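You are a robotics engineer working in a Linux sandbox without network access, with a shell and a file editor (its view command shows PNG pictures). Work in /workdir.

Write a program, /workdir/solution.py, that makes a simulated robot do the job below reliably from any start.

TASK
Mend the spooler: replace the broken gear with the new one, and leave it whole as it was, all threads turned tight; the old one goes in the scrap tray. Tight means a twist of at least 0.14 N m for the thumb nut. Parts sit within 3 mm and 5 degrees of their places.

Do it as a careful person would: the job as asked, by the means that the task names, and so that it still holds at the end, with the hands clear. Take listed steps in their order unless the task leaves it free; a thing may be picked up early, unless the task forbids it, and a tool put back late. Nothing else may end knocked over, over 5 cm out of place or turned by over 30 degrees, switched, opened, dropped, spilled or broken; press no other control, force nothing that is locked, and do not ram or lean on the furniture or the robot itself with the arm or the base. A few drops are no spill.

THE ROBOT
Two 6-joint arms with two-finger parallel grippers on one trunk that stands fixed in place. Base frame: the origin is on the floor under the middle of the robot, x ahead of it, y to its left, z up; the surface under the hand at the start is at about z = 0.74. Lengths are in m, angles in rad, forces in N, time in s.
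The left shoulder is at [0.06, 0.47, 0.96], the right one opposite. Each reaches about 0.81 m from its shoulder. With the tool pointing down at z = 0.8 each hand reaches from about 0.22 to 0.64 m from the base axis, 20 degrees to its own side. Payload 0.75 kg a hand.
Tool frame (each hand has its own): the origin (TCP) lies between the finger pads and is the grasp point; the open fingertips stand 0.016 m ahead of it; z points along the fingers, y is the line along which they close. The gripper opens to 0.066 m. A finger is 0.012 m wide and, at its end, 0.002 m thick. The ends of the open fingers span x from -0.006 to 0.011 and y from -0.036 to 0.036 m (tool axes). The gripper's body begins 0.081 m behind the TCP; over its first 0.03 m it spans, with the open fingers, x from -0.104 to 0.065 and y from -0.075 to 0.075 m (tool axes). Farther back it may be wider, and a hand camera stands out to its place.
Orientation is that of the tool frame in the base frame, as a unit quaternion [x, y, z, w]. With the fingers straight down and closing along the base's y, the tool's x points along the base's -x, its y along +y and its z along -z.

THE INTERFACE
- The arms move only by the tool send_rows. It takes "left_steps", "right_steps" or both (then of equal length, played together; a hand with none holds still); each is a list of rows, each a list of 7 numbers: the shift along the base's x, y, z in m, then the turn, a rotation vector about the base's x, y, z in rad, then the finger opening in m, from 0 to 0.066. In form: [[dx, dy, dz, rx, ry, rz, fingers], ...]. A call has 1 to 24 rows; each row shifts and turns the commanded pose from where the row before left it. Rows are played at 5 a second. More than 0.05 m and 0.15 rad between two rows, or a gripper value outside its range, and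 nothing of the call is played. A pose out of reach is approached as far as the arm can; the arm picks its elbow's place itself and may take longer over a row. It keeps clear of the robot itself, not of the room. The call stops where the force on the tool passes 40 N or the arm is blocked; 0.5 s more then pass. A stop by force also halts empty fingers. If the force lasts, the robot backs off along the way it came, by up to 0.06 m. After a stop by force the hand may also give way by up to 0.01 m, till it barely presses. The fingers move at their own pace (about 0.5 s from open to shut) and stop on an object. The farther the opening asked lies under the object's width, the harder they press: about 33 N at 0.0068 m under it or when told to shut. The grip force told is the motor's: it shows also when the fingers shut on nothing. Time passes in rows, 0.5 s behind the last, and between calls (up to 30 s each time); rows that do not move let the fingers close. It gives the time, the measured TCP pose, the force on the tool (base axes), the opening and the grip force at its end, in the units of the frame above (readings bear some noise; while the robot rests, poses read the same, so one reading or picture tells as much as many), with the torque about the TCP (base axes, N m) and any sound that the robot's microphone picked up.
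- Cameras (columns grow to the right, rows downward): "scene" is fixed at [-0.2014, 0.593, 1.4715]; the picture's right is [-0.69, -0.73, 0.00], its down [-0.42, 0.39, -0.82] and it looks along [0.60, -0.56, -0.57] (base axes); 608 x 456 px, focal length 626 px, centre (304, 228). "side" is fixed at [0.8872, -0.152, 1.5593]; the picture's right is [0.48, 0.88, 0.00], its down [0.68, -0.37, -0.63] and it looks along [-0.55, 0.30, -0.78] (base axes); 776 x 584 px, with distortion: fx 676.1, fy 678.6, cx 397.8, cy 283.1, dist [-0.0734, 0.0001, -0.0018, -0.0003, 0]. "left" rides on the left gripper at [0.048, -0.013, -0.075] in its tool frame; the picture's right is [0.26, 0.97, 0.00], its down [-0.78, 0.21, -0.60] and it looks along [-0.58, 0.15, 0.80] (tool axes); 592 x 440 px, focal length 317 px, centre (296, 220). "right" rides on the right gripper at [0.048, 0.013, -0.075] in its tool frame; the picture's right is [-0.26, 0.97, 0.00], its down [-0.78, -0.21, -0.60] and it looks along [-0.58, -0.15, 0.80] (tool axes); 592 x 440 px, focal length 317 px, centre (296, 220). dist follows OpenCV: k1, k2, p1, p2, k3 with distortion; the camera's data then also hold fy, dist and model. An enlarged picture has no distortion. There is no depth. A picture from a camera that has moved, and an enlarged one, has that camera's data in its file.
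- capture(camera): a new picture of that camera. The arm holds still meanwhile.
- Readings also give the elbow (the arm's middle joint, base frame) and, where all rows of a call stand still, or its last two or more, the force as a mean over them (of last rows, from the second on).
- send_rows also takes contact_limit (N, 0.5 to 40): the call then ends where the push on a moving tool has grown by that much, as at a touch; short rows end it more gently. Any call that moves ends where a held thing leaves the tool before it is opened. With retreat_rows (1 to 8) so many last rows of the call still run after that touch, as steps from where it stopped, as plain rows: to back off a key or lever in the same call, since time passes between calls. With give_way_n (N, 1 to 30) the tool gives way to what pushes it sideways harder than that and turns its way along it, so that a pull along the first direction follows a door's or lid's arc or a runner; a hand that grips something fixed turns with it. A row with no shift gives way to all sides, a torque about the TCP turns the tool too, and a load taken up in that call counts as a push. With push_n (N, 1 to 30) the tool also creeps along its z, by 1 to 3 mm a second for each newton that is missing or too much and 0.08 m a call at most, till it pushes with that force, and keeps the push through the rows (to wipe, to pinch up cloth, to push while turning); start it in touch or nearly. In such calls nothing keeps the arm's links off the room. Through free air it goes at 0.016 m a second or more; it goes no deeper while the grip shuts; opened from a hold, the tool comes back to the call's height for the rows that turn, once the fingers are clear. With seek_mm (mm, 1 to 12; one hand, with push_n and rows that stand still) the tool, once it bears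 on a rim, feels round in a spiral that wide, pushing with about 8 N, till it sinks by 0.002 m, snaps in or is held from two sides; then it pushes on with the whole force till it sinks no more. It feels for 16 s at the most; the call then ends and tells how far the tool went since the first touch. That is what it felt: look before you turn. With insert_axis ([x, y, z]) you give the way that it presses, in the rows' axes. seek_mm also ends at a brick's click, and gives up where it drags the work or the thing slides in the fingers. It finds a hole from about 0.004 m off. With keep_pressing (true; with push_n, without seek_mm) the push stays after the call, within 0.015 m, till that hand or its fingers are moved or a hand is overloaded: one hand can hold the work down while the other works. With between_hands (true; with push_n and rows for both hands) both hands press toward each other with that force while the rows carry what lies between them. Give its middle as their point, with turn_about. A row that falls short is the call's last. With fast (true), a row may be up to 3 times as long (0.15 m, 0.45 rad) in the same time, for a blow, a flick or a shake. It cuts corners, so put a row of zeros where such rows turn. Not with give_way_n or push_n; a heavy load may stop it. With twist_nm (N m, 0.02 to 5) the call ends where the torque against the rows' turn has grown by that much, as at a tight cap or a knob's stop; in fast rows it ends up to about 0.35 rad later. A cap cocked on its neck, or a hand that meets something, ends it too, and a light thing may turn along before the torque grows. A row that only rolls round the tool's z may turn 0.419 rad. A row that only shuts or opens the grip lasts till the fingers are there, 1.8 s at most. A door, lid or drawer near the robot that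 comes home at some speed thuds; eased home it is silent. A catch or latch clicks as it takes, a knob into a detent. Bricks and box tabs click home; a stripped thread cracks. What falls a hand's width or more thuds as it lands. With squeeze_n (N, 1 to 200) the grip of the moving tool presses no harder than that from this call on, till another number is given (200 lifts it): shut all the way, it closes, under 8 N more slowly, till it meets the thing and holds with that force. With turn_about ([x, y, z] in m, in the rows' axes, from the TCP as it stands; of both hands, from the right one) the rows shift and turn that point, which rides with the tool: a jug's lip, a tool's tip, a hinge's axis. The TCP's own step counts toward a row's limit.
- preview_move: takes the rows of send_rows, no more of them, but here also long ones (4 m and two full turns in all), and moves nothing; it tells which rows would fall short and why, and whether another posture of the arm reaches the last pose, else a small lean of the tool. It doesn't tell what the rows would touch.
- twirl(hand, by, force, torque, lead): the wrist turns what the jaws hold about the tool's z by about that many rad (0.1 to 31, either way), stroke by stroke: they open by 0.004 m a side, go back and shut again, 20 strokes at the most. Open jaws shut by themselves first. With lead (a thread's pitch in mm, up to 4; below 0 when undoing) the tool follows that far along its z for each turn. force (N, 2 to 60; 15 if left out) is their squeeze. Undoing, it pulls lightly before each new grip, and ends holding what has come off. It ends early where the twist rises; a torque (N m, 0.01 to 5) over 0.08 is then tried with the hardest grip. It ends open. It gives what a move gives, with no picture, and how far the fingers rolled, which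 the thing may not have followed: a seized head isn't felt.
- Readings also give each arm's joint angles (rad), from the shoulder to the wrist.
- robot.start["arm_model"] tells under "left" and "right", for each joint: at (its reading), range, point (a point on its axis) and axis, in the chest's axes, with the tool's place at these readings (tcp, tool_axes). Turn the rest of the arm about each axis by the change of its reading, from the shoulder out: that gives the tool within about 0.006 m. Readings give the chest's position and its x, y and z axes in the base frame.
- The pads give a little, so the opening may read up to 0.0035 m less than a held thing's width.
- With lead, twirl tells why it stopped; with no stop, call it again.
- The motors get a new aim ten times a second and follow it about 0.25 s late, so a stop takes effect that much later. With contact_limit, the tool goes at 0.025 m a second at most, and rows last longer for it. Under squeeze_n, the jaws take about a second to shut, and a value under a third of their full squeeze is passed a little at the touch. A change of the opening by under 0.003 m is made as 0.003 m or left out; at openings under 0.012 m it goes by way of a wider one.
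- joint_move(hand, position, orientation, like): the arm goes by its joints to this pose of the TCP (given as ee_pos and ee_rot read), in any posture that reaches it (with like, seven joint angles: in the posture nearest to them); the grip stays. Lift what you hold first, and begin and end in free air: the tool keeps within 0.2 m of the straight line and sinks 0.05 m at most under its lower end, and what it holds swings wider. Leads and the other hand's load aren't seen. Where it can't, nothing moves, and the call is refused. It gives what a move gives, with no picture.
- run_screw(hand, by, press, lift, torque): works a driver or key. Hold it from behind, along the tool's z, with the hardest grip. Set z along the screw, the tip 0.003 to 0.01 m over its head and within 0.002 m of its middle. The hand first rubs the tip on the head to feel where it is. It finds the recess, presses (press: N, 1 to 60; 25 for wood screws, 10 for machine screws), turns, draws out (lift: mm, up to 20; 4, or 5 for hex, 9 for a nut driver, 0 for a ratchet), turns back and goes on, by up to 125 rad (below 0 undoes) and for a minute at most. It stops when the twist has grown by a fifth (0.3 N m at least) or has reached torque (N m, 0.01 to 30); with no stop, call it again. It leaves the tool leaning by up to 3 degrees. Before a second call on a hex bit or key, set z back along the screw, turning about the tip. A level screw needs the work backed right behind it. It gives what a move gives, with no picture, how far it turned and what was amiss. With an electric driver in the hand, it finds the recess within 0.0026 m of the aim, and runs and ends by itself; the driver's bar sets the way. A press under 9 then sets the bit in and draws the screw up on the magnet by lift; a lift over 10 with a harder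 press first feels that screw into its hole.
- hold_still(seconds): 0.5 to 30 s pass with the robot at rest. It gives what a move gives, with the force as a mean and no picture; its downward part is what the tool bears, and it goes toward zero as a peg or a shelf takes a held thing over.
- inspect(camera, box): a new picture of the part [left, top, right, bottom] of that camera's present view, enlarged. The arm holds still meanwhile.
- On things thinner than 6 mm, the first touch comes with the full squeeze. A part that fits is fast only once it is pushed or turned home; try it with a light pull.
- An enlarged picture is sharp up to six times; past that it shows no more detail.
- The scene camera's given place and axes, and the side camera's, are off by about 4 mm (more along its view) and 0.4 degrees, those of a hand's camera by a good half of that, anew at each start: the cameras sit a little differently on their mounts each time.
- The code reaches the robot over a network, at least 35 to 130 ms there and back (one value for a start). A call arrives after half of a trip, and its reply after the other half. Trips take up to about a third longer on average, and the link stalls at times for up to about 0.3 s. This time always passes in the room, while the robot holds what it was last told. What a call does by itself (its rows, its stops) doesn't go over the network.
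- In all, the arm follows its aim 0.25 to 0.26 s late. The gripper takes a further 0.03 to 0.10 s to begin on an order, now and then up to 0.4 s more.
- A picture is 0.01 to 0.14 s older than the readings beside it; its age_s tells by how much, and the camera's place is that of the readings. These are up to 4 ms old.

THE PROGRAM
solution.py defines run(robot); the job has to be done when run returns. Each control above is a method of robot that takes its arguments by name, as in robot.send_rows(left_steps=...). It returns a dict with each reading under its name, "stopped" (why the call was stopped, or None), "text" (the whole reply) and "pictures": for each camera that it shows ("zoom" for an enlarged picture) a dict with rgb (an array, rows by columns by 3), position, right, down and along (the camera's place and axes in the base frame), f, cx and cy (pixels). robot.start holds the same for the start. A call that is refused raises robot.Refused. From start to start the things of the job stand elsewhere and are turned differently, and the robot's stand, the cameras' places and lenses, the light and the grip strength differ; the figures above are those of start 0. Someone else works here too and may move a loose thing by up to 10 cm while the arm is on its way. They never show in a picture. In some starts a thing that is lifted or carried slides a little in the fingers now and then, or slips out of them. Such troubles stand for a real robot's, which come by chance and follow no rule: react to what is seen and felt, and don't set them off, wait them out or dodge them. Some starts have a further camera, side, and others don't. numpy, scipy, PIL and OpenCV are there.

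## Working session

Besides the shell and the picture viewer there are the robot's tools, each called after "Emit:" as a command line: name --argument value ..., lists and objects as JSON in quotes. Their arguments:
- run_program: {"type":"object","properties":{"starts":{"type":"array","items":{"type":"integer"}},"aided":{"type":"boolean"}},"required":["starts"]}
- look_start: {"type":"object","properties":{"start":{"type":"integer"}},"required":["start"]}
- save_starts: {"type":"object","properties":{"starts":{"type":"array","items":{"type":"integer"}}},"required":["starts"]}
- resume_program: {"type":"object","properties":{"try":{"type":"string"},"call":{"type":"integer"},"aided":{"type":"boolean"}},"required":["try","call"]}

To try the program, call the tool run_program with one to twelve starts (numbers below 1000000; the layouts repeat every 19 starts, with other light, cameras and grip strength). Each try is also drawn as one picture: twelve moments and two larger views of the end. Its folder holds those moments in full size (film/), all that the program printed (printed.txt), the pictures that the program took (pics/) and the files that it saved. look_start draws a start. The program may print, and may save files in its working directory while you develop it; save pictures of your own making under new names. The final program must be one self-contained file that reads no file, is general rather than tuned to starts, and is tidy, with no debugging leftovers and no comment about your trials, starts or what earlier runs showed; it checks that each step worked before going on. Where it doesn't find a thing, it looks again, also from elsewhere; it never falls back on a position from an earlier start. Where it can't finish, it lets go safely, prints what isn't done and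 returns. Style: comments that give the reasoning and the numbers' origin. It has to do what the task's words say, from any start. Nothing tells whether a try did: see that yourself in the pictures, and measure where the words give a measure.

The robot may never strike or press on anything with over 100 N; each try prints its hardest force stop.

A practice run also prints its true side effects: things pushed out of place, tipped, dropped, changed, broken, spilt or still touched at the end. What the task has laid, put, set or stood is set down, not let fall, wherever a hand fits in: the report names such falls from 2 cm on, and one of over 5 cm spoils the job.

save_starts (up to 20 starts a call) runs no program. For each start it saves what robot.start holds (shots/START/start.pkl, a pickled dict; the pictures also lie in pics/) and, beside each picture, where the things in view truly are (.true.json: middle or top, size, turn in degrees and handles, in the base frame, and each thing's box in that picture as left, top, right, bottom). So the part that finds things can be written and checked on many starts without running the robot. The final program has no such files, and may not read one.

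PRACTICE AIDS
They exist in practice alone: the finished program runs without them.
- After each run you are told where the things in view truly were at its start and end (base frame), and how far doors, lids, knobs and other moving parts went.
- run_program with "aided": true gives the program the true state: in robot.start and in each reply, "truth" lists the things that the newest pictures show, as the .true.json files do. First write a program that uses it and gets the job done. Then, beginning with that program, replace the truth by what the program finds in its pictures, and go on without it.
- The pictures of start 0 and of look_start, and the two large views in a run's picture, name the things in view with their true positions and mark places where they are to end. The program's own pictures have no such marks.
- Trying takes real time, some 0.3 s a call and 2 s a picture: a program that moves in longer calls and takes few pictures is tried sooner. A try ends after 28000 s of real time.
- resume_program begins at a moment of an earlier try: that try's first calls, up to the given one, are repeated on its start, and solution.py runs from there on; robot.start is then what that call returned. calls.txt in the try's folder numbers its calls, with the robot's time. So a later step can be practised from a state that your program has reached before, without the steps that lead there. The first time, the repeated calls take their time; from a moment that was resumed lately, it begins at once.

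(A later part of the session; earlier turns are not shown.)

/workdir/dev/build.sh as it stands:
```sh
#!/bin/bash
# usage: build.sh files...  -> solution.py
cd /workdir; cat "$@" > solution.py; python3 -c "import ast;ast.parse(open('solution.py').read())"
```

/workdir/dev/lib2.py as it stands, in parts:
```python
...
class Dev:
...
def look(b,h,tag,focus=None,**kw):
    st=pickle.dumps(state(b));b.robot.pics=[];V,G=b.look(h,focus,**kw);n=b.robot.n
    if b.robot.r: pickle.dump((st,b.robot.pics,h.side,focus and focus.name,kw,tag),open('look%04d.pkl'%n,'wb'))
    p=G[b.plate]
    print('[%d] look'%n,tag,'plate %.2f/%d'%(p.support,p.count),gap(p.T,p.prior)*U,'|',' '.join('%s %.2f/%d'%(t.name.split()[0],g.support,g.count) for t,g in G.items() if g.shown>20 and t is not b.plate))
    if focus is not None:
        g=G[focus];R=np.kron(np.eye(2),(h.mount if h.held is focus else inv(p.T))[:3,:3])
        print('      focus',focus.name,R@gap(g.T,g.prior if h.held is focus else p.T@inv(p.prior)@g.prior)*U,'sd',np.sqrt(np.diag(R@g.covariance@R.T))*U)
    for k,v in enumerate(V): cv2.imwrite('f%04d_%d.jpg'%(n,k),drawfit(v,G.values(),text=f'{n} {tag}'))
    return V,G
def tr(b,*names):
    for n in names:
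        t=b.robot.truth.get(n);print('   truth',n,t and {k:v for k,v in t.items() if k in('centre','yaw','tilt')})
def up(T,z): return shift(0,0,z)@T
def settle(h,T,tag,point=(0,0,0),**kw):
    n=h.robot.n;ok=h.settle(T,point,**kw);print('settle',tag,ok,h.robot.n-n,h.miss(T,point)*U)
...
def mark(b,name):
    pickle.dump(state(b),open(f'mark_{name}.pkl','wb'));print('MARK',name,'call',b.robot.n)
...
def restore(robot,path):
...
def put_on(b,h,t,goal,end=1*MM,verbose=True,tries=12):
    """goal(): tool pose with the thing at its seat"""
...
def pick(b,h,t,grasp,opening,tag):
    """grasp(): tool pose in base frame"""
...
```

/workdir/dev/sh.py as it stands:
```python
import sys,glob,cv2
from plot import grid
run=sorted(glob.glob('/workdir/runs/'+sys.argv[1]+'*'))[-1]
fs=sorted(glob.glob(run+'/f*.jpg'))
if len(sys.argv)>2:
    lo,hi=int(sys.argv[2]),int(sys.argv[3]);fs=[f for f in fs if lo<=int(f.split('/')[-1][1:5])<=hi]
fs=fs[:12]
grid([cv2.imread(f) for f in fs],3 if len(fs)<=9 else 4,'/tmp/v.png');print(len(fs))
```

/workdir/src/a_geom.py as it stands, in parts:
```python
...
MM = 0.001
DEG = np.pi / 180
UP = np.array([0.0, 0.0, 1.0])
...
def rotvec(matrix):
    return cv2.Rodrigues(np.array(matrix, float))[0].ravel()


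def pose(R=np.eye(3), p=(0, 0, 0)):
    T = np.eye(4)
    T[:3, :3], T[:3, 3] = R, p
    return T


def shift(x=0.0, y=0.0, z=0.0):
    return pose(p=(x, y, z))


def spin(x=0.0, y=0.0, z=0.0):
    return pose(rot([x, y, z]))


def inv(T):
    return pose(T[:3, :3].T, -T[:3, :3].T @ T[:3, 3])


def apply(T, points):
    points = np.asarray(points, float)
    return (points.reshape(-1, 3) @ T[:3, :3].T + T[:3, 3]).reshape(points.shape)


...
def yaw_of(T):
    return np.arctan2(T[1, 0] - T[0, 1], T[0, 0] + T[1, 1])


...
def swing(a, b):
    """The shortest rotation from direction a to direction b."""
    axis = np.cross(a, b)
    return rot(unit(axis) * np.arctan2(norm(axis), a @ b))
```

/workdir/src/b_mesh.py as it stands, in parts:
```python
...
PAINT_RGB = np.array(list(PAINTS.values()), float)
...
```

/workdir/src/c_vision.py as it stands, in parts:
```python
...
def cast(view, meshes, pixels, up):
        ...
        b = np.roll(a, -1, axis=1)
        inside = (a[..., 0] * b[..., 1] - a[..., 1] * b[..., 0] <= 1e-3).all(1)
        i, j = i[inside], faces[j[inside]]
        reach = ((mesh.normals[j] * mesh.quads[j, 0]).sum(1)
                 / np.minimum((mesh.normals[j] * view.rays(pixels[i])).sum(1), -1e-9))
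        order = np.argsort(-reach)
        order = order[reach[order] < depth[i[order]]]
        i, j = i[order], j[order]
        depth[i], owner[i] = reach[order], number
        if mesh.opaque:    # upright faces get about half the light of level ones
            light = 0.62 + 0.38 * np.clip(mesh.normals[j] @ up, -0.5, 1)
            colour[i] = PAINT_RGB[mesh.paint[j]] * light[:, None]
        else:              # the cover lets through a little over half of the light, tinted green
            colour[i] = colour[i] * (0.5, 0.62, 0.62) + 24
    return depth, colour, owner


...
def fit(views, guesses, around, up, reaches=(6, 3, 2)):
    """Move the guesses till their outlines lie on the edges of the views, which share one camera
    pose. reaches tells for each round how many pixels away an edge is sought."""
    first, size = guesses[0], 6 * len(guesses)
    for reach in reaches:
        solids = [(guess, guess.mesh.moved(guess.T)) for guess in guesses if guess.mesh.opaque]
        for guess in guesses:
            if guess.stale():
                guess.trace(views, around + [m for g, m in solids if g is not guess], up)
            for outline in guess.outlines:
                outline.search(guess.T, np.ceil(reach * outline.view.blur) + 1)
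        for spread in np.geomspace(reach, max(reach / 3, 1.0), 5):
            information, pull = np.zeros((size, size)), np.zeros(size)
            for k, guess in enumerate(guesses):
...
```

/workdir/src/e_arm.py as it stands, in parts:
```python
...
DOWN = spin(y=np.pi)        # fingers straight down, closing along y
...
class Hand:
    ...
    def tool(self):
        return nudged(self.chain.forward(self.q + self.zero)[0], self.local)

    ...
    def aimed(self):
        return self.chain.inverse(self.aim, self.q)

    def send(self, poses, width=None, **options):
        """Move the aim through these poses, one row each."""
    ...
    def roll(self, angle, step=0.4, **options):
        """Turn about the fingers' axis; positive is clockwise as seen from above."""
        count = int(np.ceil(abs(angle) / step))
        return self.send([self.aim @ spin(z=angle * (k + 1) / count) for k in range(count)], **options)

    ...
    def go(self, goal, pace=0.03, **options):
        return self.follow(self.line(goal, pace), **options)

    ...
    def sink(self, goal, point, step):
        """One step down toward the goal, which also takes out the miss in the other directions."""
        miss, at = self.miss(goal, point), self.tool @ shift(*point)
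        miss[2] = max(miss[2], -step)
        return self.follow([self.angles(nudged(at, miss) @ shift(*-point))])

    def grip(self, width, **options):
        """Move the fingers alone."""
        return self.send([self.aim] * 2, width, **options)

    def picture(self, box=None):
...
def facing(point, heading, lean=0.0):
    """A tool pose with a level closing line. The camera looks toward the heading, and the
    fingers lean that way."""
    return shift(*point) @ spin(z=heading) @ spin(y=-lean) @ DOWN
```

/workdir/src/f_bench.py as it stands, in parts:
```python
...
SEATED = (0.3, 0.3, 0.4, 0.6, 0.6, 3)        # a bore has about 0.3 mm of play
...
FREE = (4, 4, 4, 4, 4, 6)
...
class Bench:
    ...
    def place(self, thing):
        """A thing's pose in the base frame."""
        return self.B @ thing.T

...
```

View /tmp/v.png

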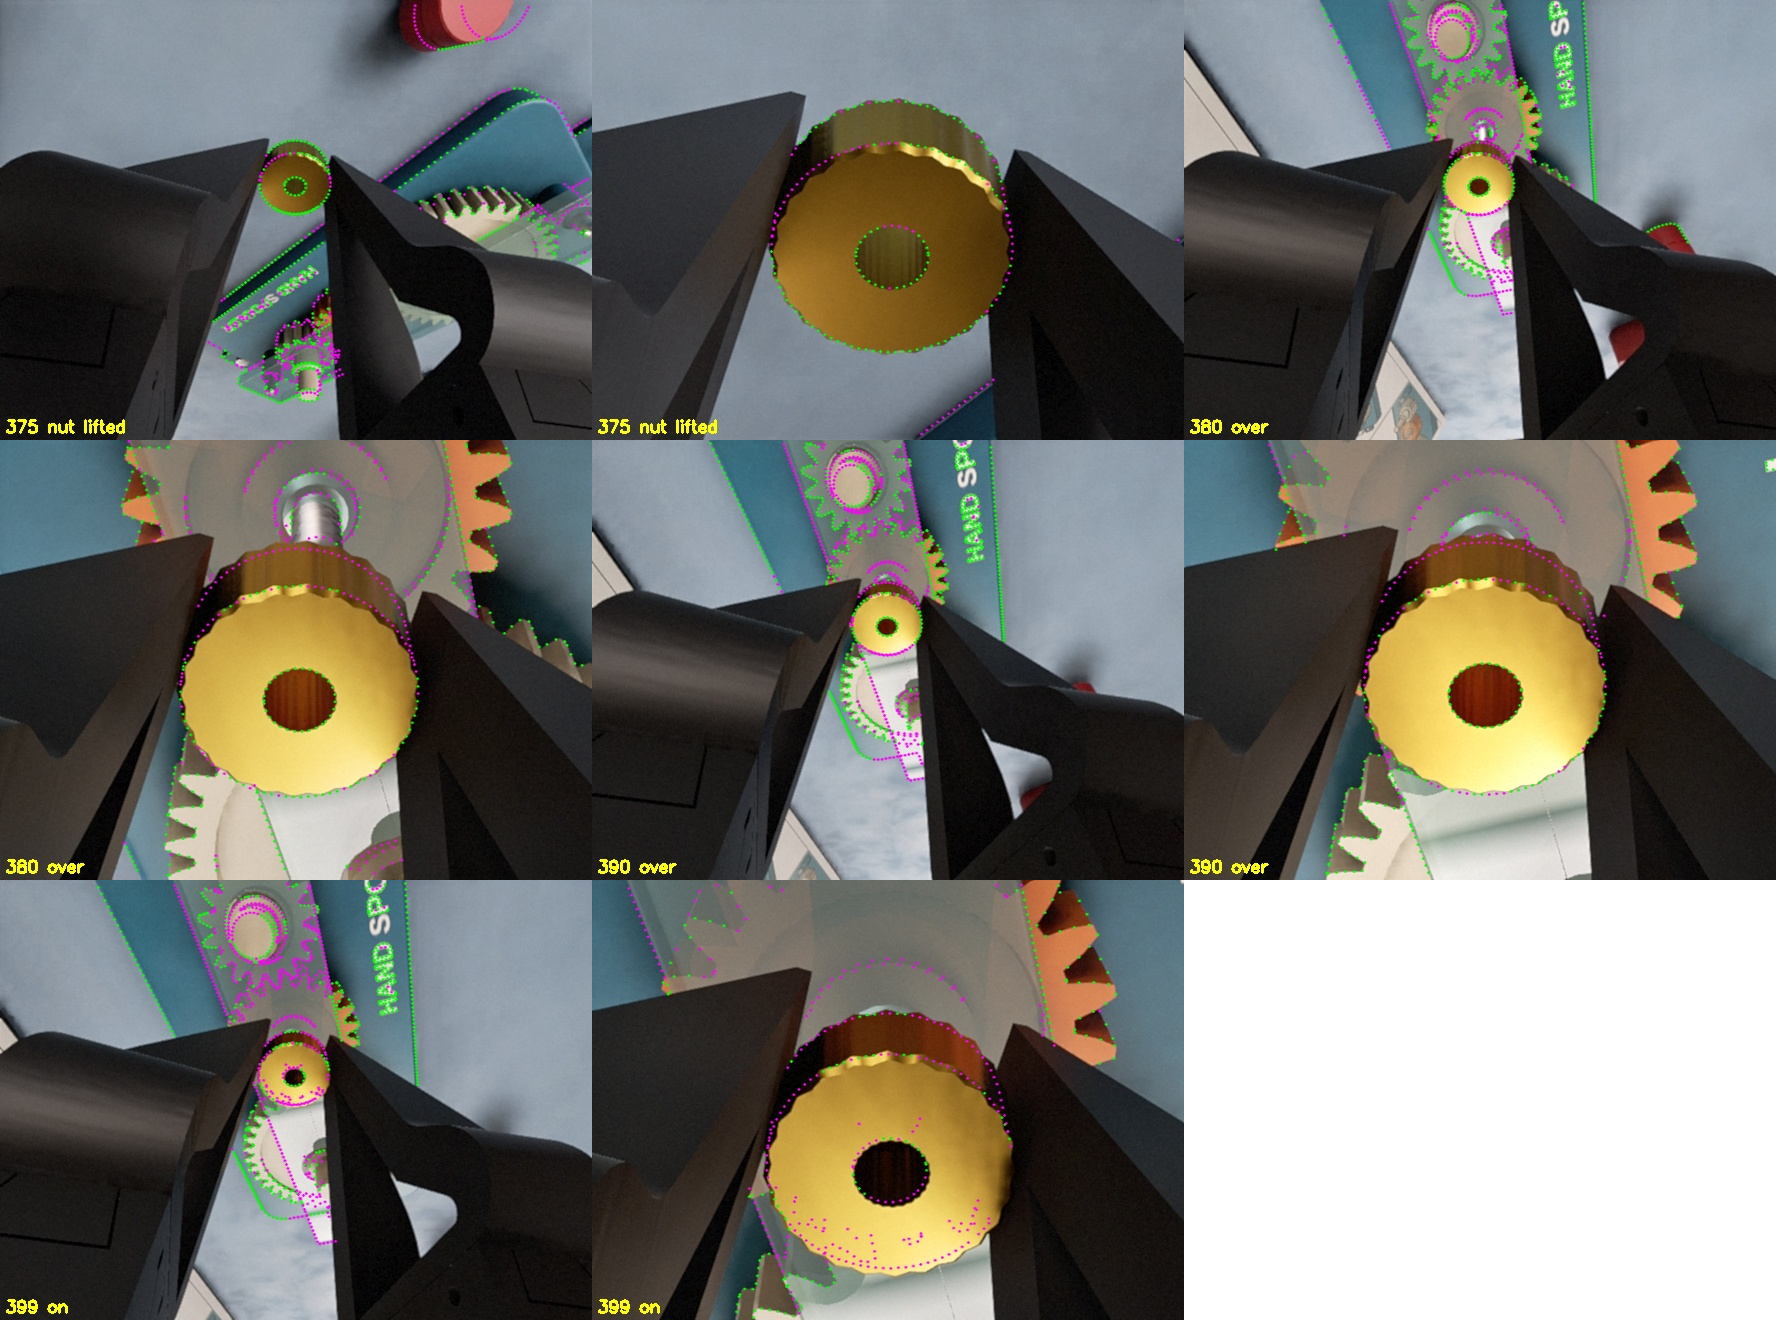

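```bash
cd /workdir; grep -E "^(grip|step|roll)" runs/013_start8/printed.txt | cut -c1-170 | sed -n 3,16p; python3 - <<'E'
s=open('src/c_vision.py').read()
s=s.replace('''        depth[i], owner[i] = reach[order], number
        if mesh.opaque:    # upright faces get about half the light of level ones
            light = 0.62 + 0.38 * np.clip(mesh.normals[j] @ up, -0.5, 1)
            colour[i] = PAINT_RGB[mesh.paint[j]] * light[:, None]
        else:              # the cover lets through a little over half of the light, tinted green
            colour[i] = colour[i] * (0.5, 0.62, 0.62) + 24
''','''        if mesh.opaque:    # upright faces get about half the light of level ones
            light = 0.62 + 0.38 * np.clip(mesh.normals[j] @ up, -0.5, 1)
            depth[i], owner[i] = reach[order], number
            colour[i] = PAINT_RGB[mesh.paint[j]] * light[:, None]
        else:              # the cover lets through about half of the light, and adds some green
            colour[i] = 0.45 * colour[i] + (38, 54, 52)
''')
s=s.replace("for guess in guesses if guess.mesh.opaque]","for guess in guesses]")
open('src/c_vision.py','w').write(s)
E
cat >> dev/lib2.py <<'E'
def inhand(t): print('   in hand',t.grip[:3,3]*1e3,rotvec(t.grip[:3,:3]@DOWN[:3,:3])/DEG)
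class Fake:
    Refused=Exception
    def __init__(s,pics): s.p=list(pics);s.start={}
    def capture(s,**k): return dict(pictures=s.p.pop(0))
    inspect=capture
def replay(path):
    st,pics,side,focus,kw,tag=pickle.load(open(path,'rb'));r=Dev(Fake(pics));b=restore(r,st);h=b.hands[side=='right']
    t=focus and [t for t in b.things if t.name==focus][0]
    return b,h,t,kw,tag
E
sed -i 's/if b.robot.r: pickle/if not isinstance(b.robot.r,Fake): pickle/' dev/lib2.py
cat > /tmp/a.py <<'E'
from dv import *
exec(open('/workdir/dev/lib2.py').read())
import os;os.chdir('/tmp')
for n in (341,347,375,380,390,399):
    b,h,t,kw,tag=replay('/workdir/runs/030_start8/look%04d.pkl'%n);look(b,h,tag,t,**kw);inhand(t)
E
dev/py /tmp/a.py
cat > dev/exp13.py <<'E'
def run(robot):
    robot=Dev(robot);b=restore(robot,'/workdir/runs/030_start8/mark_nut.pkl');h=b.hands[0];t=b.nut
    t.grip=shift(z=.0187)@pose(t.grip[:3,:3]);t.grip[:3,:3]=swing(t.grip[:3,2],-UP)@t.grip[:3,:3]
    def goal(hd=60*DEG):
        R=facing([0,0,0],hd)@t.grip
        return b.B@t.seat@spin(z=yaw_of(R))@inv(t.grip)
    pt=t.grip[:3,3]
    def st(tag,r=None): print('%-6s'%tag,(apply(inv(b.B)@h.tool,pt)-[0,0,.036])*1e3,'F',h.force,'tw %.3f'%h.twist,'w %.4f'%h.width,'q6 %.3f lag6 %.3f'%(h.q[5],(h.aimed()-h.q)[5]))
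    for k in range(7):
        h.sink(goal(),pt,1.5*MM);st('sink')
        if h.force[2]>5: break
    for k in range(9):
        a=h.q[5]+2.6
        h.roll(a,twist_nm=.2);st('roll');
        if h.q[5]>-2.3: break
        if k==0:
            z=h.aim;h.go(up(h.tool,.003),pressing=True);st('pull');h.send([z]);st('back')
        h.grip(.03);h.roll(-5.2);h.held=None;t.T=shift(z=.006-k*.0008)@t.seat;t.slack=(.3,.3,2,.5,.5,5);
        G=b.B@shift(z=.055+.005-k*.0008)@facing([0,0,0],yaw_of(h.tool@DOWN));st('ret');settle(h,G,'ret',across=1*MM)
        look(b,h,'open',t);tr(b,'thumb nut')
        h.grip(0);st('grip')
    mark(b,'snug');h.picture();tr(b,'thumb nut')
    for k in range(8): h.roll(.05);st('more');h.picture();tr(b,'thumb nut')
E
dev/build.sh src/*.py dev/lib2.py dev/exp13.py
```

```text
step 74.2 [-0.62 -0.18 -1.11 -0.   -0.04  4.39] F [0.2 1.  7.5] tw 0.018 w 0.0208 33.3 lag6 0.016
step 75.0 [-0.62 -0.21 -1.1   0.01 -0.09  6.72] F [-0.7  1.3  6.5] tw 0.057 w 0.0208 33.2 lag6 0.014
step 75.8 [-0.62 -0.2  -1.1   0.03 -0.1   9.05] F [-1.2  1.4  7.3] tw 0.057 w 0.0208 33.1 lag6 0.013
step 76.6 [-0.62 -0.22 -1.09  0.02 -0.13 11.2 ] F [-0.7  1.4  8. ] tw 0.005 w 0.0208 32.6 lag6 0.015
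step 77.5 [-0.52 -0.23 -1.09 -0.   -0.13 13.65] F [0.2 1.6 8. ] tw 0.033 w 0.0208 33.0 lag6 0.013
step 78.3 [-0.52 -0.21 -1.09  0.01 -0.13 15.72] F [-0.9  2.   6.4] tw -0.026 w 0.0208 32.8 lag6 0.016
step 79.4 [-0.51 -0.21 -1.08  0.03 -0.17 18.23] F [-0.5  1.1  6.9] tw 0.033 w 0.0208 32.9 lag6 0.012
roll 81.6 [ -0.54   0.15  -0.48  -0.58  -1.51 179.74] F [-0.2  1.5  5.8] tw 0.037 w 0.0208 33.1 lag6 0.004
grip 86.3 [-1.96 -1.56 -2.55 -0.05  0.14  0.25] F [-0.36  0.35  4.18] tw -0.022 w 0.0208 32.8 lag6 0.007
roll 88.5 [  0.64   1.67  -2.16  -0.37  -1.82 179.67] F [-0.7  1.9  3.3] tw 0.048 w 0.0206 33.1 lag6 0.008
grip 93.4 [-2.67 -2.46 -2.43 -0.11  0.03  0.12] F [-0.47 -0.08  3.71] tw -0.027 w 0.0206 33.1 lag6 0.006
roll 95.6 [  1.05   1.95  -2.13  -0.64  -1.72 179.8 ] F [-0.6  3.9  5. ] tw -0.007 w 0.0206 33.4 lag6 0.005
grip 100.4 [-1.46 -0.86 -2.52 -0.03  0.08  0.08] F [ 0.92 -0.81  5.86] tw -0.014 w 0.0206 32.7 lag6 0.011
roll 102.8 [  -0.02    0.77   -2.06    0.43    1.88 -179.8 ] F [0.9 1.4 3.8] tw 0.020 w 0.0204 33.0 lag6 -0.004
[341] look over plate 0.54/191 [ 0.15  0.06 -0.04  0.02  0.02  0.  ] | crank 0.52/473 spindle 0.31/117 new 0.39/189 cover 0.43/208 thumb 0.56/22
      focus cover [-0.6   0.12  1.02  0.46 -0.09 -0.05] sd [0.32 0.11 0.33 0.81 0.39 0.12]
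   in hand [-14.04   0.12  17.26] [  0.28   0.33 -90.26]
[347] look over plate 0.54/183 [-0.18 -0.05 -0.09  0.02 -0.02 -0.01] | crank 0.50/477 spindle 0.23/88 new 0.37/177 cover 0.41/196 thumb 0.53/19
      focus cover [-0.45  0.13  0.7   0.04  0.81 -0.15] sd [0.34 0.11 0.36 0.91 0.41 0.11]
   in hand [-14.26   0.17  17.62] [ -0.12   0.38 -90.3 ]
[375] look nut lifted plate 0.49/292 [ 0.01  0.24 -0.13 -0.05  0.03  0.04] | crank 0.59/97 spindle 0.41/138 new 0.37/35 cover 0.49/114 thumb 0.58/329 crank 0.22/24
      focus thumb nut [-0.09  0.03  0.2   0.32 -0.34  0.24] sd [0.17 0.11 0.24 0.57 0.49 2.25]
   in hand [-0.07  0.03 18.72] [  0.53   0.4  -59.9 ]
[380] look over plate 0.61/380 [-0.18 -0.39  0.28 -0.08  0.11  0.04] | crank 0.62/258 spindle 0.44/238 new 0.45/333 cover 0.42/180 thumb 0.50/283 crank 0.85/23
      focus thumb nut [ 0.07  0.   -0.46 -0.31 -0.31  0.22] sd [0.19 0.13 0.26 0.58 0.51 2.4 ]
   in hand [ 0.    0.03 18.26] [  0.42  -0.04 -59.68]
[390] look over plate 0.67/373 [ 0.26 -0.13  0.21 -0.05  0.08  0.09] | crank 0.67/260 spindle 0.38/225 new 0.42/256 cover 0.45/190 thumb 0.52/294
      focus thumb nut [ 1.27 -0.17 -1.33 -0.2   2.11 -0.22] sd [0.2  0.12 0.27 0.57 0.52 2.38]
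   in hand [-0.19  0.09 18.48] [  0.38  -0.45 -60.63]
[399] look on plate 0.71/372 [-0.25 -0.16  0.16 -0.05  0.04  0.04] | crank 0.51/216 spindle 0.31/214 new 0.34/182 cover 0.37/163 thumb 0.40/219
      focus thumb nut [-0.9  -0.   -4.53  0.22  0.6   0.29] sd [0.23 0.15 0.34 0.69 0.68 2.49]
   in hand [-2.57  0.3  15.43] [  1.65  -2.12 -60.29]
```

Emit:
resume_program --try "030_start8" --call 390 --aided true

```text
start 8: the program ran to its end; ended at 517 s after 98 calls; force stops 0; side effects: sp nut is still touched; picture: runs/031_start8/film.png
truly, at the start (base frame, m): crank gear middle [0.37, 0.122, 0.773], turned -90.0 degrees; spindle gear middle [0.37, 0.026, 0.773], turned -90.0 degrees; new gear middle [0.225, 0.051, 0.746], turned -61.0 degrees; gear cover middle [0.37, 0.082, 0.773], turned -90.0 degrees; thumb nut middle [0.37, 0.064, 0.782], turned -90.0 degrees; spooler crank middle [0.37, 0.145, 0.805], turned -90.0 degrees; winding cone middle [0.37, 0.026, 0.826], turned -90.0 degrees; broken gear middle [0.37, 0.064, 0.762], turned -82.0 degrees; scrap tray top [0.244, 0.302, 0.744], turned -66.0 degrees; leaflet middle [0.589, 0.182, 0.873], turned -92.0 degrees; scrap tray middle [0.244, 0.302, 0.755], turned -66.0 degrees
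truly, at the end (base frame, m): crank gear middle [0.37, 0.122, 0.773], turned -89.0 degrees; spindle gear middle [0.37, 0.026, 0.773], turned -90.0 degrees; new gear middle [0.37, 0.064, 0.762], turned 16.0 degrees; gear cover middle [0.37, 0.082, 0.773], turned -90.0 degrees; thumb nut middle [0.37, 0.064, 0.782], turned 0.0 degrees; spooler crank middle [0.28, 0.198, 0.762], turned -91.0 degrees; winding cone middle [0.261, -0.035, 0.788], turned -90.0 degrees; broken gear middle [0.247, 0.302, 0.75], turned -58.0 degrees; scrap tray top [0.249, 0.304, 0.744], turned -65.0 degrees; leaflet middle [0.589, 0.182, 0.873], turned -92.0 degrees; scrap tray middle [0.249, 0.304, 0.755], turned -65.0 degrees

      focus thumb nut [ 0.09  0.01 -0.57  0.21  0.01 -0.56] sd [0.09 0.15 0.22 0.34 0.4  2.87]
   truth thumb nut {'centre': [0.37, 0.064, 0.783], 'yaw': -44.0, 'tilt': 0}
grip   [-0.24 -0.42  2.06] F [ 0.11  0.36 -3.06] tw -0.024 w 0.0208 q6 2.584 lag6 -0.010
roll   [-1.03 -0.01  3.06] F [-1.   0.  -1.4] tw -0.123 w 0.0208 q6 -2.596 lag6 -0.014
ret    [-0.14 -2.54  6.85] F [-0.2  0.5 -0.5] tw -0.008 w 0.0307 q6 2.590 lag6 -0.000
settle ret True 2 [ 0.42  0.79  1.27  0.17 -0.07 -0.07]
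[469] look open plate 0.65/401 [-0.07 -0.13  0.14 -0.02 -0.03 -0.02] | crank 0.54/296 spindle 0.39/267 new 0.27/171 cover 0.29/172 thumb 0.52/304 crank 0.48/73 scrap 0.27/33
      focus thumb nut [ 0.07  0.02 -0.62  0.27  0.04  0.35] sd [0.09 0.16 0.22 0.34 0.4  2.95]
   truth thumb nut {'centre': [0.37, 0.064, 0.782], 'yaw': 31.0, 'tilt': 0}
grip   [-0.23 -0.69 -1.42] F [-2.72  2.36  2.95] tw -0.055 w 0.0195 q6 2.587 lag6 -0.005
   [471] stopped: stopped in row 3 (left hand): the torque grew by the amount asked; the commanded pose is n
roll   [-1.47 -2.67 -1.22] F [ 1.9 -3.6 -0.7] tw 0.336 w 0.0197 q6 2.228 lag6 -0.006
MARK snug call 471
   truth thumb nut {'centre': [0.37, 0.064, 0.782], 'yaw': 0.0, 'tilt': 0}
more   [-1.41 -2.78 -1.24] F [ 0.9 -1.1 -1.3] tw 0.000 w 0.0195 q6 2.229 lag6 -0.058
   truth thumb nut {'centre': [0.37, 0.064, 0.782], 'yaw': 0.0, 'tilt': 0}
more   [-1.43 -2.43 -1.13] F [-0.4 -0.7 -3.7] tw -0.085 w 0.0193 q6 2.187 lag6 -0.065
   truth thumb nut {'centre': [0.37, 0.064, 0.782], 'yaw': 0.0, 'tilt': 0}
more   [-1.3  -2.44 -1.22] F [ 0.6 -1.3  0.9] tw -0.214 w 0.0193 q6 2.152 lag6 -0.080
   truth thumb nut {'centre': [0.37, 0.064, 0.782], 'yaw': 0.0, 'tilt': 0}
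more   [-1.2  -2.45 -1.22] F [-0.2 -0.8  0.3] tw -0.263 w 0.0193 q6 2.107 lag6 -0.086
   truth thumb nut {'centre': [0.37, 0.064, 0.782], 'yaw': 0.0, 'tilt': 0}
more   [-1.23 -2.34 -1.23] F [-0.2 -1.5  0.5] tw -0.290 w 0.0193 q6 2.067 lag6 -0.095
   truth thumb nut {'centre': [0.37, 0.064, 0.782], 'yaw': 0.0, 'tilt': 0}
more   [-1.37 -2.45 -1.25] F [-1.5 -1.  -0.3] tw -0.391 w 0.0193 q6 2.017 lag6 -0.095
   truth thumb nut {'centre': [0.37, 0.064, 0.782], 'yaw': 0.0, 'tilt': 0}
more   [-1.68 -2.86 -1.15] F [-0.1 -1.6  0.4] tw -0.368 w 0.0195 q6 1.968 lag6 -0.097
   truth thumb nut {'centre': [0.37, 0.064, 0.782], 'yaw': 0.0, 'tilt': 0}
more   [-2.01 -3.36 -1.16] F [-0.2 -2.2 -0.9] tw -0.356 w 0.0197 q6 1.915 lag6 -0.093
   truth thumb nut {'centre': [0.37, 0.064, 0.782], 'yaw': 0.0, 'tilt': 0}
```

```bash
cd /workdir; grep -vE "look|focus" runs/031_start8/printed.txt | cut -c1-150 | head -48; grep -E "^(grip|step)" runs/013_start8/printed.txt | cut -c1-170 | head -4
```

```text
sink   [-0.86  1.76  9.19] F [-1.8  2.3  0.9] tw -0.004 w 0.0204 q6 1.971 lag6 -0.002
sink   [ 0.68 -0.13  8.19] F [-2.   1.6  2.9] tw -0.015 w 0.0204 q6 1.991 lag6 -0.013
sink   [ 0.62 -0.16  7.97] F [-2.7  2.7  4.9] tw -0.001 w 0.0204 q6 1.977 lag6 -0.011
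sink   [-0.27  0.54  5.21] F [-0.9  1.9  5.7] tw 0.010 w 0.0204 q6 1.977 lag6 -0.007
roll   [-1.72  0.43  4.05] F [-2.8  2.6  5.3] tw -0.048 w 0.0202 q6 -2.601 lag6 -0.005
pull   [-1.88  0.4   4.32] F [ 1.2 -0.8 -7. ] tw -0.026 w 0.0202 q6 -2.613 lag6 0.006
back   [-1.68  0.32  4.07] F [-3.2  3.2  6.2] tw -0.048 w 0.0199 q6 -2.611 lag6 0.005
ret    [-2.77  3.49 -1.11] F [-2.   2.1  0.2] tw -0.005 w 0.0300 q6 2.594 lag6 -0.000
settle ret True 2 [-0.45  0.48 -0.18  0.01  0.17  0.15]
   truth thumb nut {'centre': [0.37, 0.064, 0.788], 'yaw': 143.0, 'tilt': 0}
grip   [-0.55 -1.44  5.93] F [ 0.16 -0.26 -2.44] tw 0.035 w 0.0208 q6 2.605 lag6 -0.007
roll   [ 0.21 -0.7   6.28] F [ 1.1  0.3 -7.2] tw -0.046 w 0.0206 q6 -2.604 lag6 -0.002
ret    [ 1.03 -4.63 13.26] F [-1.7  0.4 -0.7] tw -0.018 w 0.0304 q6 2.599 lag6 -0.006
settle ret True 4 [-0.3  -0.24  1.38 -0.12 -0.13 -0.28]
   truth thumb nut {'centre': [0.37, 0.064, 0.787], 'yaw': -133.0, 'tilt': 0}
grip   [-0.57  0.29  3.26] F [ 2.47 -3.82 -0.36] tw 0.008 w 0.0208 q6 2.595 lag6 -0.006
roll   [-1.57  0.08  3.36] F [  3.5  -6.7 -12.4] tw -0.043 w 0.0208 q6 -2.604 lag6 -0.000
ret    [1.9  2.42 8.63] F [-0.2  0.5 -1.2] tw -0.037 w 0.0298 q6 2.597 lag6 -0.002
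settle ret True 6 [ 0.18 -0.38 -0.99 -0.14  0.02 -0.35]
   truth thumb nut {'centre': [0.37, 0.064, 0.786], 'yaw': -71.0, 'tilt': 0}
grip   [-0.4   0.31  4.7 ] F [ 0.29 -0.44  2.51] tw -0.034 w 0.0202 q6 2.611 lag6 -0.011
roll   [-1.22 -0.22  3.44] F [ 1.2 -1.1  0.3] tw -0.013 w 0.0193 q6 -2.608 lag6 -0.002
ret    [-3.34  1.27  3.9 ] F [0.  1.  0.1] tw 0.026 w 0.0302 q6 2.592 lag6 -0.003
settle ret True 3 [-0.69  0.66  0.13 -0.14 -0.14 -0.27]
   truth thumb nut {'centre': [0.37, 0.064, 0.785], 'yaw': 7.0, 'tilt': 0}
grip   [-0.05 -1.32  2.96] F [ 1.37 -1.41  0.05] tw -0.081 w 0.0208 q6 2.593 lag6 -0.008
roll   [ 0.2  -0.73  2.59] F [ 1.8 -1.7 -7.6] tw 0.010 w 0.0208 q6 -2.599 lag6 -0.008
ret    [-1.01 -2.54  5.58] F [-0.1 -0.2 -0.6] tw 0.003 w 0.0298 q6 2.593 lag6 -0.001
settle ret True 2 [-0.67  0.35 -0.28  0.18  0.19 -0.08]
   truth thumb nut {'centre': [0.37, 0.064, 0.785], 'yaw': 71.0, 'tilt': 0}
grip   [-0.25 -0.49  2.02] F [-0.41 -0.43  4.02] tw -0.012 w 0.0193 q6 2.588 lag6 -0.009
roll   [-0.59 -0.52  0.96] F [ 0.  -0.7  0.2] tw 0.013 w 0.0193 q6 -2.604 lag6 -0.005
ret    [-0.63  3.09 -0.57] F [-2.   2.5  0.1] tw -0.008 w 0.0302 q6 2.594 lag6 -0.003
settle ret True 2 [-0.12  0.62 -0.61  0.2   0.01  0.35]
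   truth thumb nut {'centre': [0.37, 0.064, 0.784], 'yaw': -108.0, 'tilt': 0}
grip   [-0.07 -1.22  2.43] F [-0.35  0.22 -0.12] tw 0.040 w 0.0193 q6 2.593 lag6 -0.009
roll   [ 0.34 -0.68  2.04] F [ 2.3 -3.8 -9. ] tw -0.074 w 0.0193 q6 -2.599 lag6 -0.009
ret    [-0.67 -2.91  5.64] F [ 0.   0.  -1.2] tw 0.014 w 0.0304 q6 2.590 lag6 0.001
settle ret True 5 [ 0.65  0.32 -1.26  0.01  0.05  0.53]
   truth thumb nut {'centre': [0.37, 0.064, 0.783], 'yaw': -44.0, 'tilt': 0}
grip   [-0.24 -0.42  2.06] F [ 0.11  0.36 -3.06] tw -0.024 w 0.0208 q6 2.584 lag6 -0.010
roll   [-1.03 -0.01  3.06] F [-1.   0.  -1.4] tw -0.123 w 0.0208 q6 -2.596 lag6 -0.014
ret    [-0.14 -2.54  6.85] F [-0.2  0.5 -0.5] tw -0.008 w 0.0307 q6 2.590 lag6 -0.000
settle ret True 2 [ 0.42  0.79  1.27  0.17 -0.07 -0.07]
   truth thumb nut {'centre': [0.37, 0.064, 0.782], 'yaw': 31.0, 'tilt': 0}
grip   [-0.23 -0.69 -1.42] F [-2.72  2.36  2.95] tw -0.055 w 0.0195 q6 2.587 lag6 -0.005
   [471] stopped: stopped in row 3 (left hand): the torque grew by the amount asked; the commanded pose is n
roll   [-1.47 -2.67 -1.22] F [ 1.9 -3.6 -0.7] tw 0.336 w 0.0197 q6 2.228 lag6 -0.006
grip 72.6 [-0.55 -0.17 -1.13 -0.06  0.04  0.27] F [-0.23  0.56  5.74] tw -0.018 w 0.0208 33.0 lag6 0.009
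step 73.4 [-0.63 -0.18 -1.12 -0.03  0.    1.95] F [-0.7  1.5  7.5] tw 0.058 w 0.0208 32.4 lag6 0.019
step 74.2 [-0.62 -0.18 -1.11 -0.   -0.04  4.39] F [0.2 1.  7.5] tw 0.018 w 0.0208 33.3 lag6 0.016
step 75.0 [-0.62 -0.21 -1.1   0.01 -0.09  6.72] F [-0.7  1.3  6.5] tw 0.057 w 0.0208 33.2 lag6 0.014
```

```bash
cd /workdir; grep -n "torque grew" -r runs/031_start8/calls.txt | cut -c1-600; cat > dev/exp14.py <<'E'
def run(robot):
    robot=Dev(robot);print({k:v for k,v in robot.start.items() if k in('text','stopped')},list(robot.start))
    b=restore(robot,'/workdir/runs/031_start8/mark_snug.pkl');h=b.hands[0];t=b.nut
    for k in range(8):
        r=h.send([h.aim@spin(z=.03)]*4);print('tw %.3f'%h.twist,h.q[5])
        if h.twist<-.25: break
    print(r['text'])
    h.grip(.036);h.held=None;t.T=t.seat;t.slack=SEATED;h.go(up(h.tool,.03),pace=.01);h.go(up(h.tool,.06));look(b,h,'nut done',t);tr(b,'thumb nut')
    t=b.crank
    h.go(facing(apply(b.place(t),[0,0,.15]),-30*DEG))
    h.go(facing(apply(b.place(t),[0,0,.12]),-90*DEG,18*DEG));look(b,h,'crank',t,reach=1);look(b,h,'crank',t,reach=1);print(t.T[:3,3]*1e3,rotvec(t.T[:3,:3])/DEG)
    g=lambda:b.place(t)@facing([0,0,.022],-90*DEG)
    for d in (.05,.022):
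        h.go(g()@shift(z=-d),width=.045);settle(h,g()@shift(z=-d),'crank near',across=1*MM);look(b,h,'crank',t);print(t.T[:3,3]*1e3,rotvec(t.T[:3,:3])/DEG)
    G=g();h.go(G,pace=.006);settle(h,G,'crank',across=1*MM,height=.8*MM);h.grip(0);print(h.width)
    t.grip=inv(h.tool)@b.place(t);t.grip[1,3]=0;t.T=None;h.held=t;inhand(t)
    h.go(up(h.tool,.04),pace=.006);look(b,h,'lifted',t);inhand(t)
    goal=lambda:b.B@t.seat@inv(t.grip)
    h.go(up(h.tool,.05));h.go(up(goal(),.05));h.go(up(goal(),.024));look(b,h,'over',t);inhand(t)
    settle(h,up(goal(),.017),'over',t.grip[:3,3],tries=3);look(b,h,'over',t);inhand(t)
    put_on(b,h,t,goal,tries=6);look(b,h,'seated',t);inhand(t)
    h.grip(.04);h.held=None;t.T=t.seat;t.slack=FREE;h.go(up(h.tool,.03),pace=.005);look(b,h,'let go',t);print(t.T[:3,3]*1e3,rotvec(t.T[:3,:3])/DEG);tr(b,'spooler crank');t.slack=SEATED;t.T=t.seat
    h.go(up(h.tool,.10));mark(b,'cranked')
    t=b.cone;hd=-60*DEG
    g=lambda:facing(apply(b.place(t),[0,0,.088]),hd)
    h.go(up(g(),.10))
    pick(b,h,t,g,.05,'cone')
    goal=lambda:b.B@t.seat@inv(t.grip)
    h.go(up(h.tool,.05));h.go(up(goal(),.04));h.go(up(goal(),.024));look(b,h,'over',t);inhand(t)
    settle(h,up(goal(),.017),'over',t.grip[:3,3],tries=3);look(b,h,'over',t);inhand(t)
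    put_on(b,h,t,goal,tries=6);look(b,h,'seated',t);inhand(t)
    h.grip(.045);h.held=None;t.T=t.seat;t.slack=FREE;h.go(up(h.tool,.03),pace=.005);look(b,h,'let go',t);print(t.T[:3,3]*1e3,rotvec(t.T[:3,:3])/DEG);tr(b,'winding cone')
    h.go(up(h.tool,.06))
E
dev/build.sh src/*.py dev/lib2.py dev/exp14.py
```

```text
(no output)
```

Emit:
resume_program --try "031_start8" --call 471 --aided true

```text
start 8: the program ran to its end; ended at 605 s after 98 calls; force stops 0; side effects: none; picture: runs/032_start8/film.png
truly, at the start (base frame, m): crank gear middle [0.37, 0.122, 0.773], turned -90.0 degrees; spindle gear middle [0.37, 0.026, 0.773], turned -90.0 degrees; new gear middle [0.225, 0.051, 0.746], turned -61.0 degrees; gear cover middle [0.37, 0.082, 0.773], turned -90.0 degrees; thumb nut middle [0.37, 0.064, 0.782], turned -90.0 degrees; spooler crank middle [0.37, 0.145, 0.805], turned -90.0 degrees; winding cone middle [0.37, 0.026, 0.826], turned -90.0 degrees; broken gear middle [0.37, 0.064, 0.762], turned -82.0 degrees; scrap tray top [0.244, 0.302, 0.744], turned -66.0 degrees; leaflet middle [0.589, 0.182, 0.873], turned -92.0 degrees; scrap tray middle [0.244, 0.302, 0.755], turned -66.0 degrees
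truly, at the end (base frame, m): crank gear middle [0.37, 0.122, 0.773], turned -90.0 degrees; spindle gear middle [0.37, 0.026, 0.773], turned -88.0 degrees; new gear middle [0.37, 0.064, 0.762], turned 16.0 degrees; gear cover middle [0.37, 0.082, 0.773], turned -90.0 degrees; thumb nut middle [0.37, 0.064, 0.782], turned 0.0 degrees; spooler crank middle [0.37, 0.146, 0.805], turned -90.0 degrees; winding cone middle [0.37, 0.026, 0.827], turned -90.0 degrees; broken gear middle [0.247, 0.302, 0.75], turned -58.0 degrees; scrap tray top [0.249, 0.304, 0.744], turned -65.0 degrees; leaflet middle [0.589, 0.182, 0.873], turned -92.0 degrees; scrap tray middle [0.249, 0.304, 0.755], turned -65.0 degrees
4 [-0.71  0.69 -0.28  0.07 -0.   -0.4 ]
grip 0.0286 [-0.21  1.33 -1.6   0.2   0.13 -0.07] [ 1.34 -2.33 -0.25]
[543] look cone lifted plate 0.62/382 [-0.09 -0.15  0.08 -0.    0.01 -0.03] | spindle 0.42/181 new 0.38/142 cover 0.39/101 thumb 0.67/41 cone 0.43/214
      focus cone [-0.31 -1.32  0.15  1.01  0.54  0.05] sd [0.13 0.11 0.42 0.11 0.24 2.09]
   in hand [ 1.02 -1.32 89.74] [  0.91   1.22 -58.94]
[547] look over plate 0.55/211 [-0.51 -0.03  0.58 -0.   -0.18  0.02] | crank 0.65/92 new 0.43/71 cover 0.37/35 thumb 0.34/42 cone 0.52/257
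      focus cone [ 0.12 -0.25 -0.7   0.15 -0.2  -0.13] sd [0.11 0.1  0.39 0.11 0.25 1.95]
   in hand [ 1.13 -1.57 89.04] [  1.15   1.11 -59.07]
settle over False 3 [-0.44  0.49  0.36 -0.03 -0.04 -0.02]
[551] look over plate 0.58/236 [ 0.06 -0.07  0.18  0.02 -0.07  0.02] | crank 0.65/100 new 0.43/78 cover 0.38/38 thumb 0.42/53 cone 0.51/251
      focus cone [-0.03 -0.02 -0.28  0.02 -0.18 -0.27] sd [0.11 0.1  0.39 0.11 0.25 1.94]
   in hand [ 1.1  -1.59 88.77] [  1.26   0.96 -59.33]
     [ 0.54  0.32 14.24 -0.12 -0.09  0.2 ] F [-1.7  1.3  0.7]
     [-0.16  0.98 14.34 -0.02  0.07 -0.  ] F [-0.8  2.3 -1. ]
     [ 1.37 -2.22 13.89 -0.44 -0.43 -0.  ] F [0.5 1.  0.2]
  blocked [ 1.37 -2.22 13.89 -0.44 -0.43 -0.  ] [0.5 1.  0.2]
     [ 0.68  1.29 18.79 -0.07 -0.21  0.04] F [-1.7  3.   0.1]
     [ 1.21 -0.22 17.58 -0.2  -0.24  0.11] F [-0.7  1.1 -0.4]
     [-0.29 -0.13 14.32  0.1   0.22 -0.11] F [-2.4  3.8 -0.7]
     [-0.13 -1.29 13.93 -0.06  0.1  -0.09] F [ 2.8 -3.7 -0.7]
     [-0.14 -1.3  11.94 -0.13  0.03 -0.01] F [ 2.4 -2.8 -1.2]
     [ 0.58  0.78  8.96 -0.    0.01  0.11] F [ 1.7 -4.6 -1.1]
     [ 0.51  0.17  6.63  0.05 -0.42 -0.07] F [1.1 0.2 0.8]
     [-1.28  0.74  1.68  0.33  0.16 -0.1 ] F [-0.9  2.2 -0.2]
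     [-0.18 -0.77  0.77 -0.13 -0.07 -0.1 ] F [ 0.5 -1.2 10.9]
  IN after 2 pecks 13 calls
[565] look seated plate 0.62/282 [-0.34 -0.19  0.24  0.04 -0.11 -0.01] | crank 0.65/122 new 0.45/93 cover 0.37/39 thumb 0.45/59 cone 0.50/243
      focus cone [ 0.71  0.16 -0.16 -0.12  0.5  -0.03] sd [0.11 0.1  0.41 0.11 0.26 1.95]
   in hand [ 1.81 -1.43 88.61] [  0.9    1.35 -59.37]
[568] look let go plate 0.59/266 [ 0.37  0.12  0.11  0.01 -0.01  0.05] | crank 0.63/128 new 0.47/102 cover 0.40/47 thumb 0.48/55 cone 0.55/245
      focus cone [-0.23  0.16  1.37  0.1  -0.12  0.41] sd [0.12 0.13 0.52 0.23 0.19 2.66]
[ -0.23 -37.84  39.37] [ 0.1  -0.12  0.41]
   truth winding cone {'centre': [0.37, 0.026, 0.827], 'yaw': -90.0, 'tilt': 0}
```

```bash
cd /workdir; head -62 runs/032_start8/printed.txt | grep -v focus | cut -c1-900; dev/py dev/sh.py 032 480 575
```

```text
{'stopped': 'stopped in row 3 (left hand): the torque grew by the amount asked; the commanded pose is now the measured one', 'text': "time_s: 509.2\nleft_ee_pos: [0.3686, 0.0623, 0.7947]\nleft_ee_rot: [-0.628, 0.778, -0.003, -0.027]\nleft_ft_force: [1.4, -2.6, 0.1]\nleft_wrist_torque: [0.02, 0.05, -0.36]\nleft_grip_width: 0.0197\nleft_grasp_force: 32.5\nleft_joint angles: [0.902, 0.747, 0.0, 1.33, 0.063, 1.059, 2.227]\nleft_elbow: [0.213, 0.2761, 1.1399]\nright_ee_pos: [0.2797, -0.4496, 1.0025]\nright_ee_rot: [0.0, 1.0, 0.0, 0.004]\nright_ft_force: [0.5, -0.3, -0.1]\nright_wrist_torque: [0.0, 0.0, 0.03]\nright_grip_width: 0.0659\nright_grasp_force: 0.0\nright_joint angles: [0.094, -0.449, 0.0, 2.199, -0.002, 1.382, 0.094]\nright_elbow: [-0.016, -0.4771, 1.256]\nleft joints allow a turn about the tool's z of: [5.236, -0.698]\nchest position: [0.0001, -0.0001, 0.96]\nchest axes: [[1.0, 0.0
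tw 0.056 2.2322036716850957
tw -0.075 2.224604456289551
tw -0.082 2.197518138397428
tw -0.146 2.177724118682842
tw -0.189 2.1450671308241556
tw -0.192 2.1214299739257094
tw -0.222 2.098088185643654
tw -0.315 2.0673998711005956
time_s: 520.8
left_ee_pos: [0.3689, 0.0626, 0.7947]
left_ee_rot: [-0.564, 0.825, -0.004, -0.028]
left_ft_force: [-0.4, -1.1, 0.3]
left_mean force: [0.04, -1.33, 0.65]
left_wrist_torque: [0.04, 0.09, 0.31]
left_grip_width: 0.0193
left_grasp_force: 33.0
left_joint angles: [0.901, 0.747, 0.0, 1.33, 0.066, 1.061, 2.068]
left_elbow: [0.2139, 0.2761, 1.14]
right_ee_pos: [0.2797, -0.4496, 1.0025]
right_ee_rot: [0.0, 1.0, 0.0, 0.004]
right_ft_force: [0.0, 0.1, 0.0]
right_mean force: [-0.06, -0.21, -0.06]
right_wrist_torque: [-0.02, 0.01, -0.01]
right_grip_width: 0.0659
right_grasp_force: 0.1
right_joint angles: [0.094, -0.449, 0.0, 2.199, -0.002, 1.382, 0.094]
right_elbow: [-0.016, -0.4771, 1.256]
left joints allow a turn about the tool's z of: [5.061, -0.873]
chest position: [-0.0, 0.0, 0.96]
chest axes: [[1.0, 0.0, 0.0], [0.0, 1.0, 0.0], [0.0, 0.0, 1.0]]
[484] look nut done plate 0.56/262 [ 0.11 -0.04  0.45 -0.1   0.04  0.06] | crank 0.57/509 spindle 0.40/91 new 0.47/423 cover 0.49/269 thumb 0.59/247 crank 0.83/19
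   truth thumb nut {'centre': [0.37, 0.064, 0.782], 'yaw': 0.0, 'tilt': 0}
[487] look crank plate 0.47/335 [-0.04 -0.45  0.52 -0.04 -0.11 -0.04] | crank 0.59/162 spindle 0.38/44 new 0.36/28 cover 0.39/81 crank 0.87/136 cone 0.35/72
[488] look crank plate 0.47/344 [ 0.03  0.01  0.19 -0.06 -0.05  0.01] | crank 0.59/164 spindle 0.42/49 new 0.34/25 cover 0.41/84 crank 0.88/138 cone 0.36/73
[-89.13 105.33   5.28] [-16.55  -3.93  -0.83]
settle crank near True 2 [-0.34  0.61 -0.94 -0.02  0.02 -0.24]
[492] look crank plate 0.45/361 [-0.11  0.37  0.39 -0.13 -0.09 -0.02] | crank 0.53/92 spindle 0.38/60 new 0.25/32 cover 0.34/69 thumb 0.56/12 crank 0.85/253 cone 0.31/78
[-89.33 105.05   4.86] [-16.74  -4.1   -0.56]
settle crank near True 4 [ 0.17  0.13 -0.07  0.41  0.28 -0.13]
[498] look crank plate 0.40/298 [ 0.03  0.05  0.28 -0.05 -0.04  0.03] | crank 0.32/17 spindle 0.32/53 new 0.22/28 cover 0.40/72 crank 0.76/299 cone 0.23/63
[-89.52 104.12   3.99] [-17.55  -3.77  -0.77]
settle crank True 1 [-0.12  0.33 -0.31  0.01 -0.11 -0.15]
0.021
   in hand [ 1.8   0.   22.39] [ -0.18   0.07 -90.42]
[503] look lifted plate 0.41/278 [-0.09 -0.12  0.12 -0.04 -0.02 -0.01] | crank 0.56/111 cover 0.49/78 crank 0.73/346 cone 0.37/53
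   in hand [ 0.2   0.06 21.89] [  0.28   0.19 -90.86]
[507] look over plate 0.54/122 [-0.24  0.15  0.09 -0.05 -0.01  0.06] | crank 0.62/280 spindle 0.21/52 new 0.31/31 cover 0.47/104 thumb 0.47/65 crank 0.62/346
   in hand [ 0.09  0.04 22.  ] [  0.58   0.32 -91.02]
settle over True 2 [ 0.29  0.09  1.32 -0.25 -0.05 -0.25]
[510] look over plate 0.57/131 [-0.22 -0.2   0.09 -0.01 -0.01 -0.02] | crank 0.66/240 spindle 0.25/68 new 0.26/49 cover 0.44/132 thumb 0.49/70 crank 0.65/361
   in hand [ 0.11  0.04 22.01] [  0.58   0.36 -91.04]
     [ 0.35 -0.85 14.85 -0.05 -0.13  0.11] F [ 2.1 -1.4 -1.1]
     [ 0.4  -0.09 13.07 -0.16 -0.12  0.11] F [ 0.6 -0.6  1.4]
12
```

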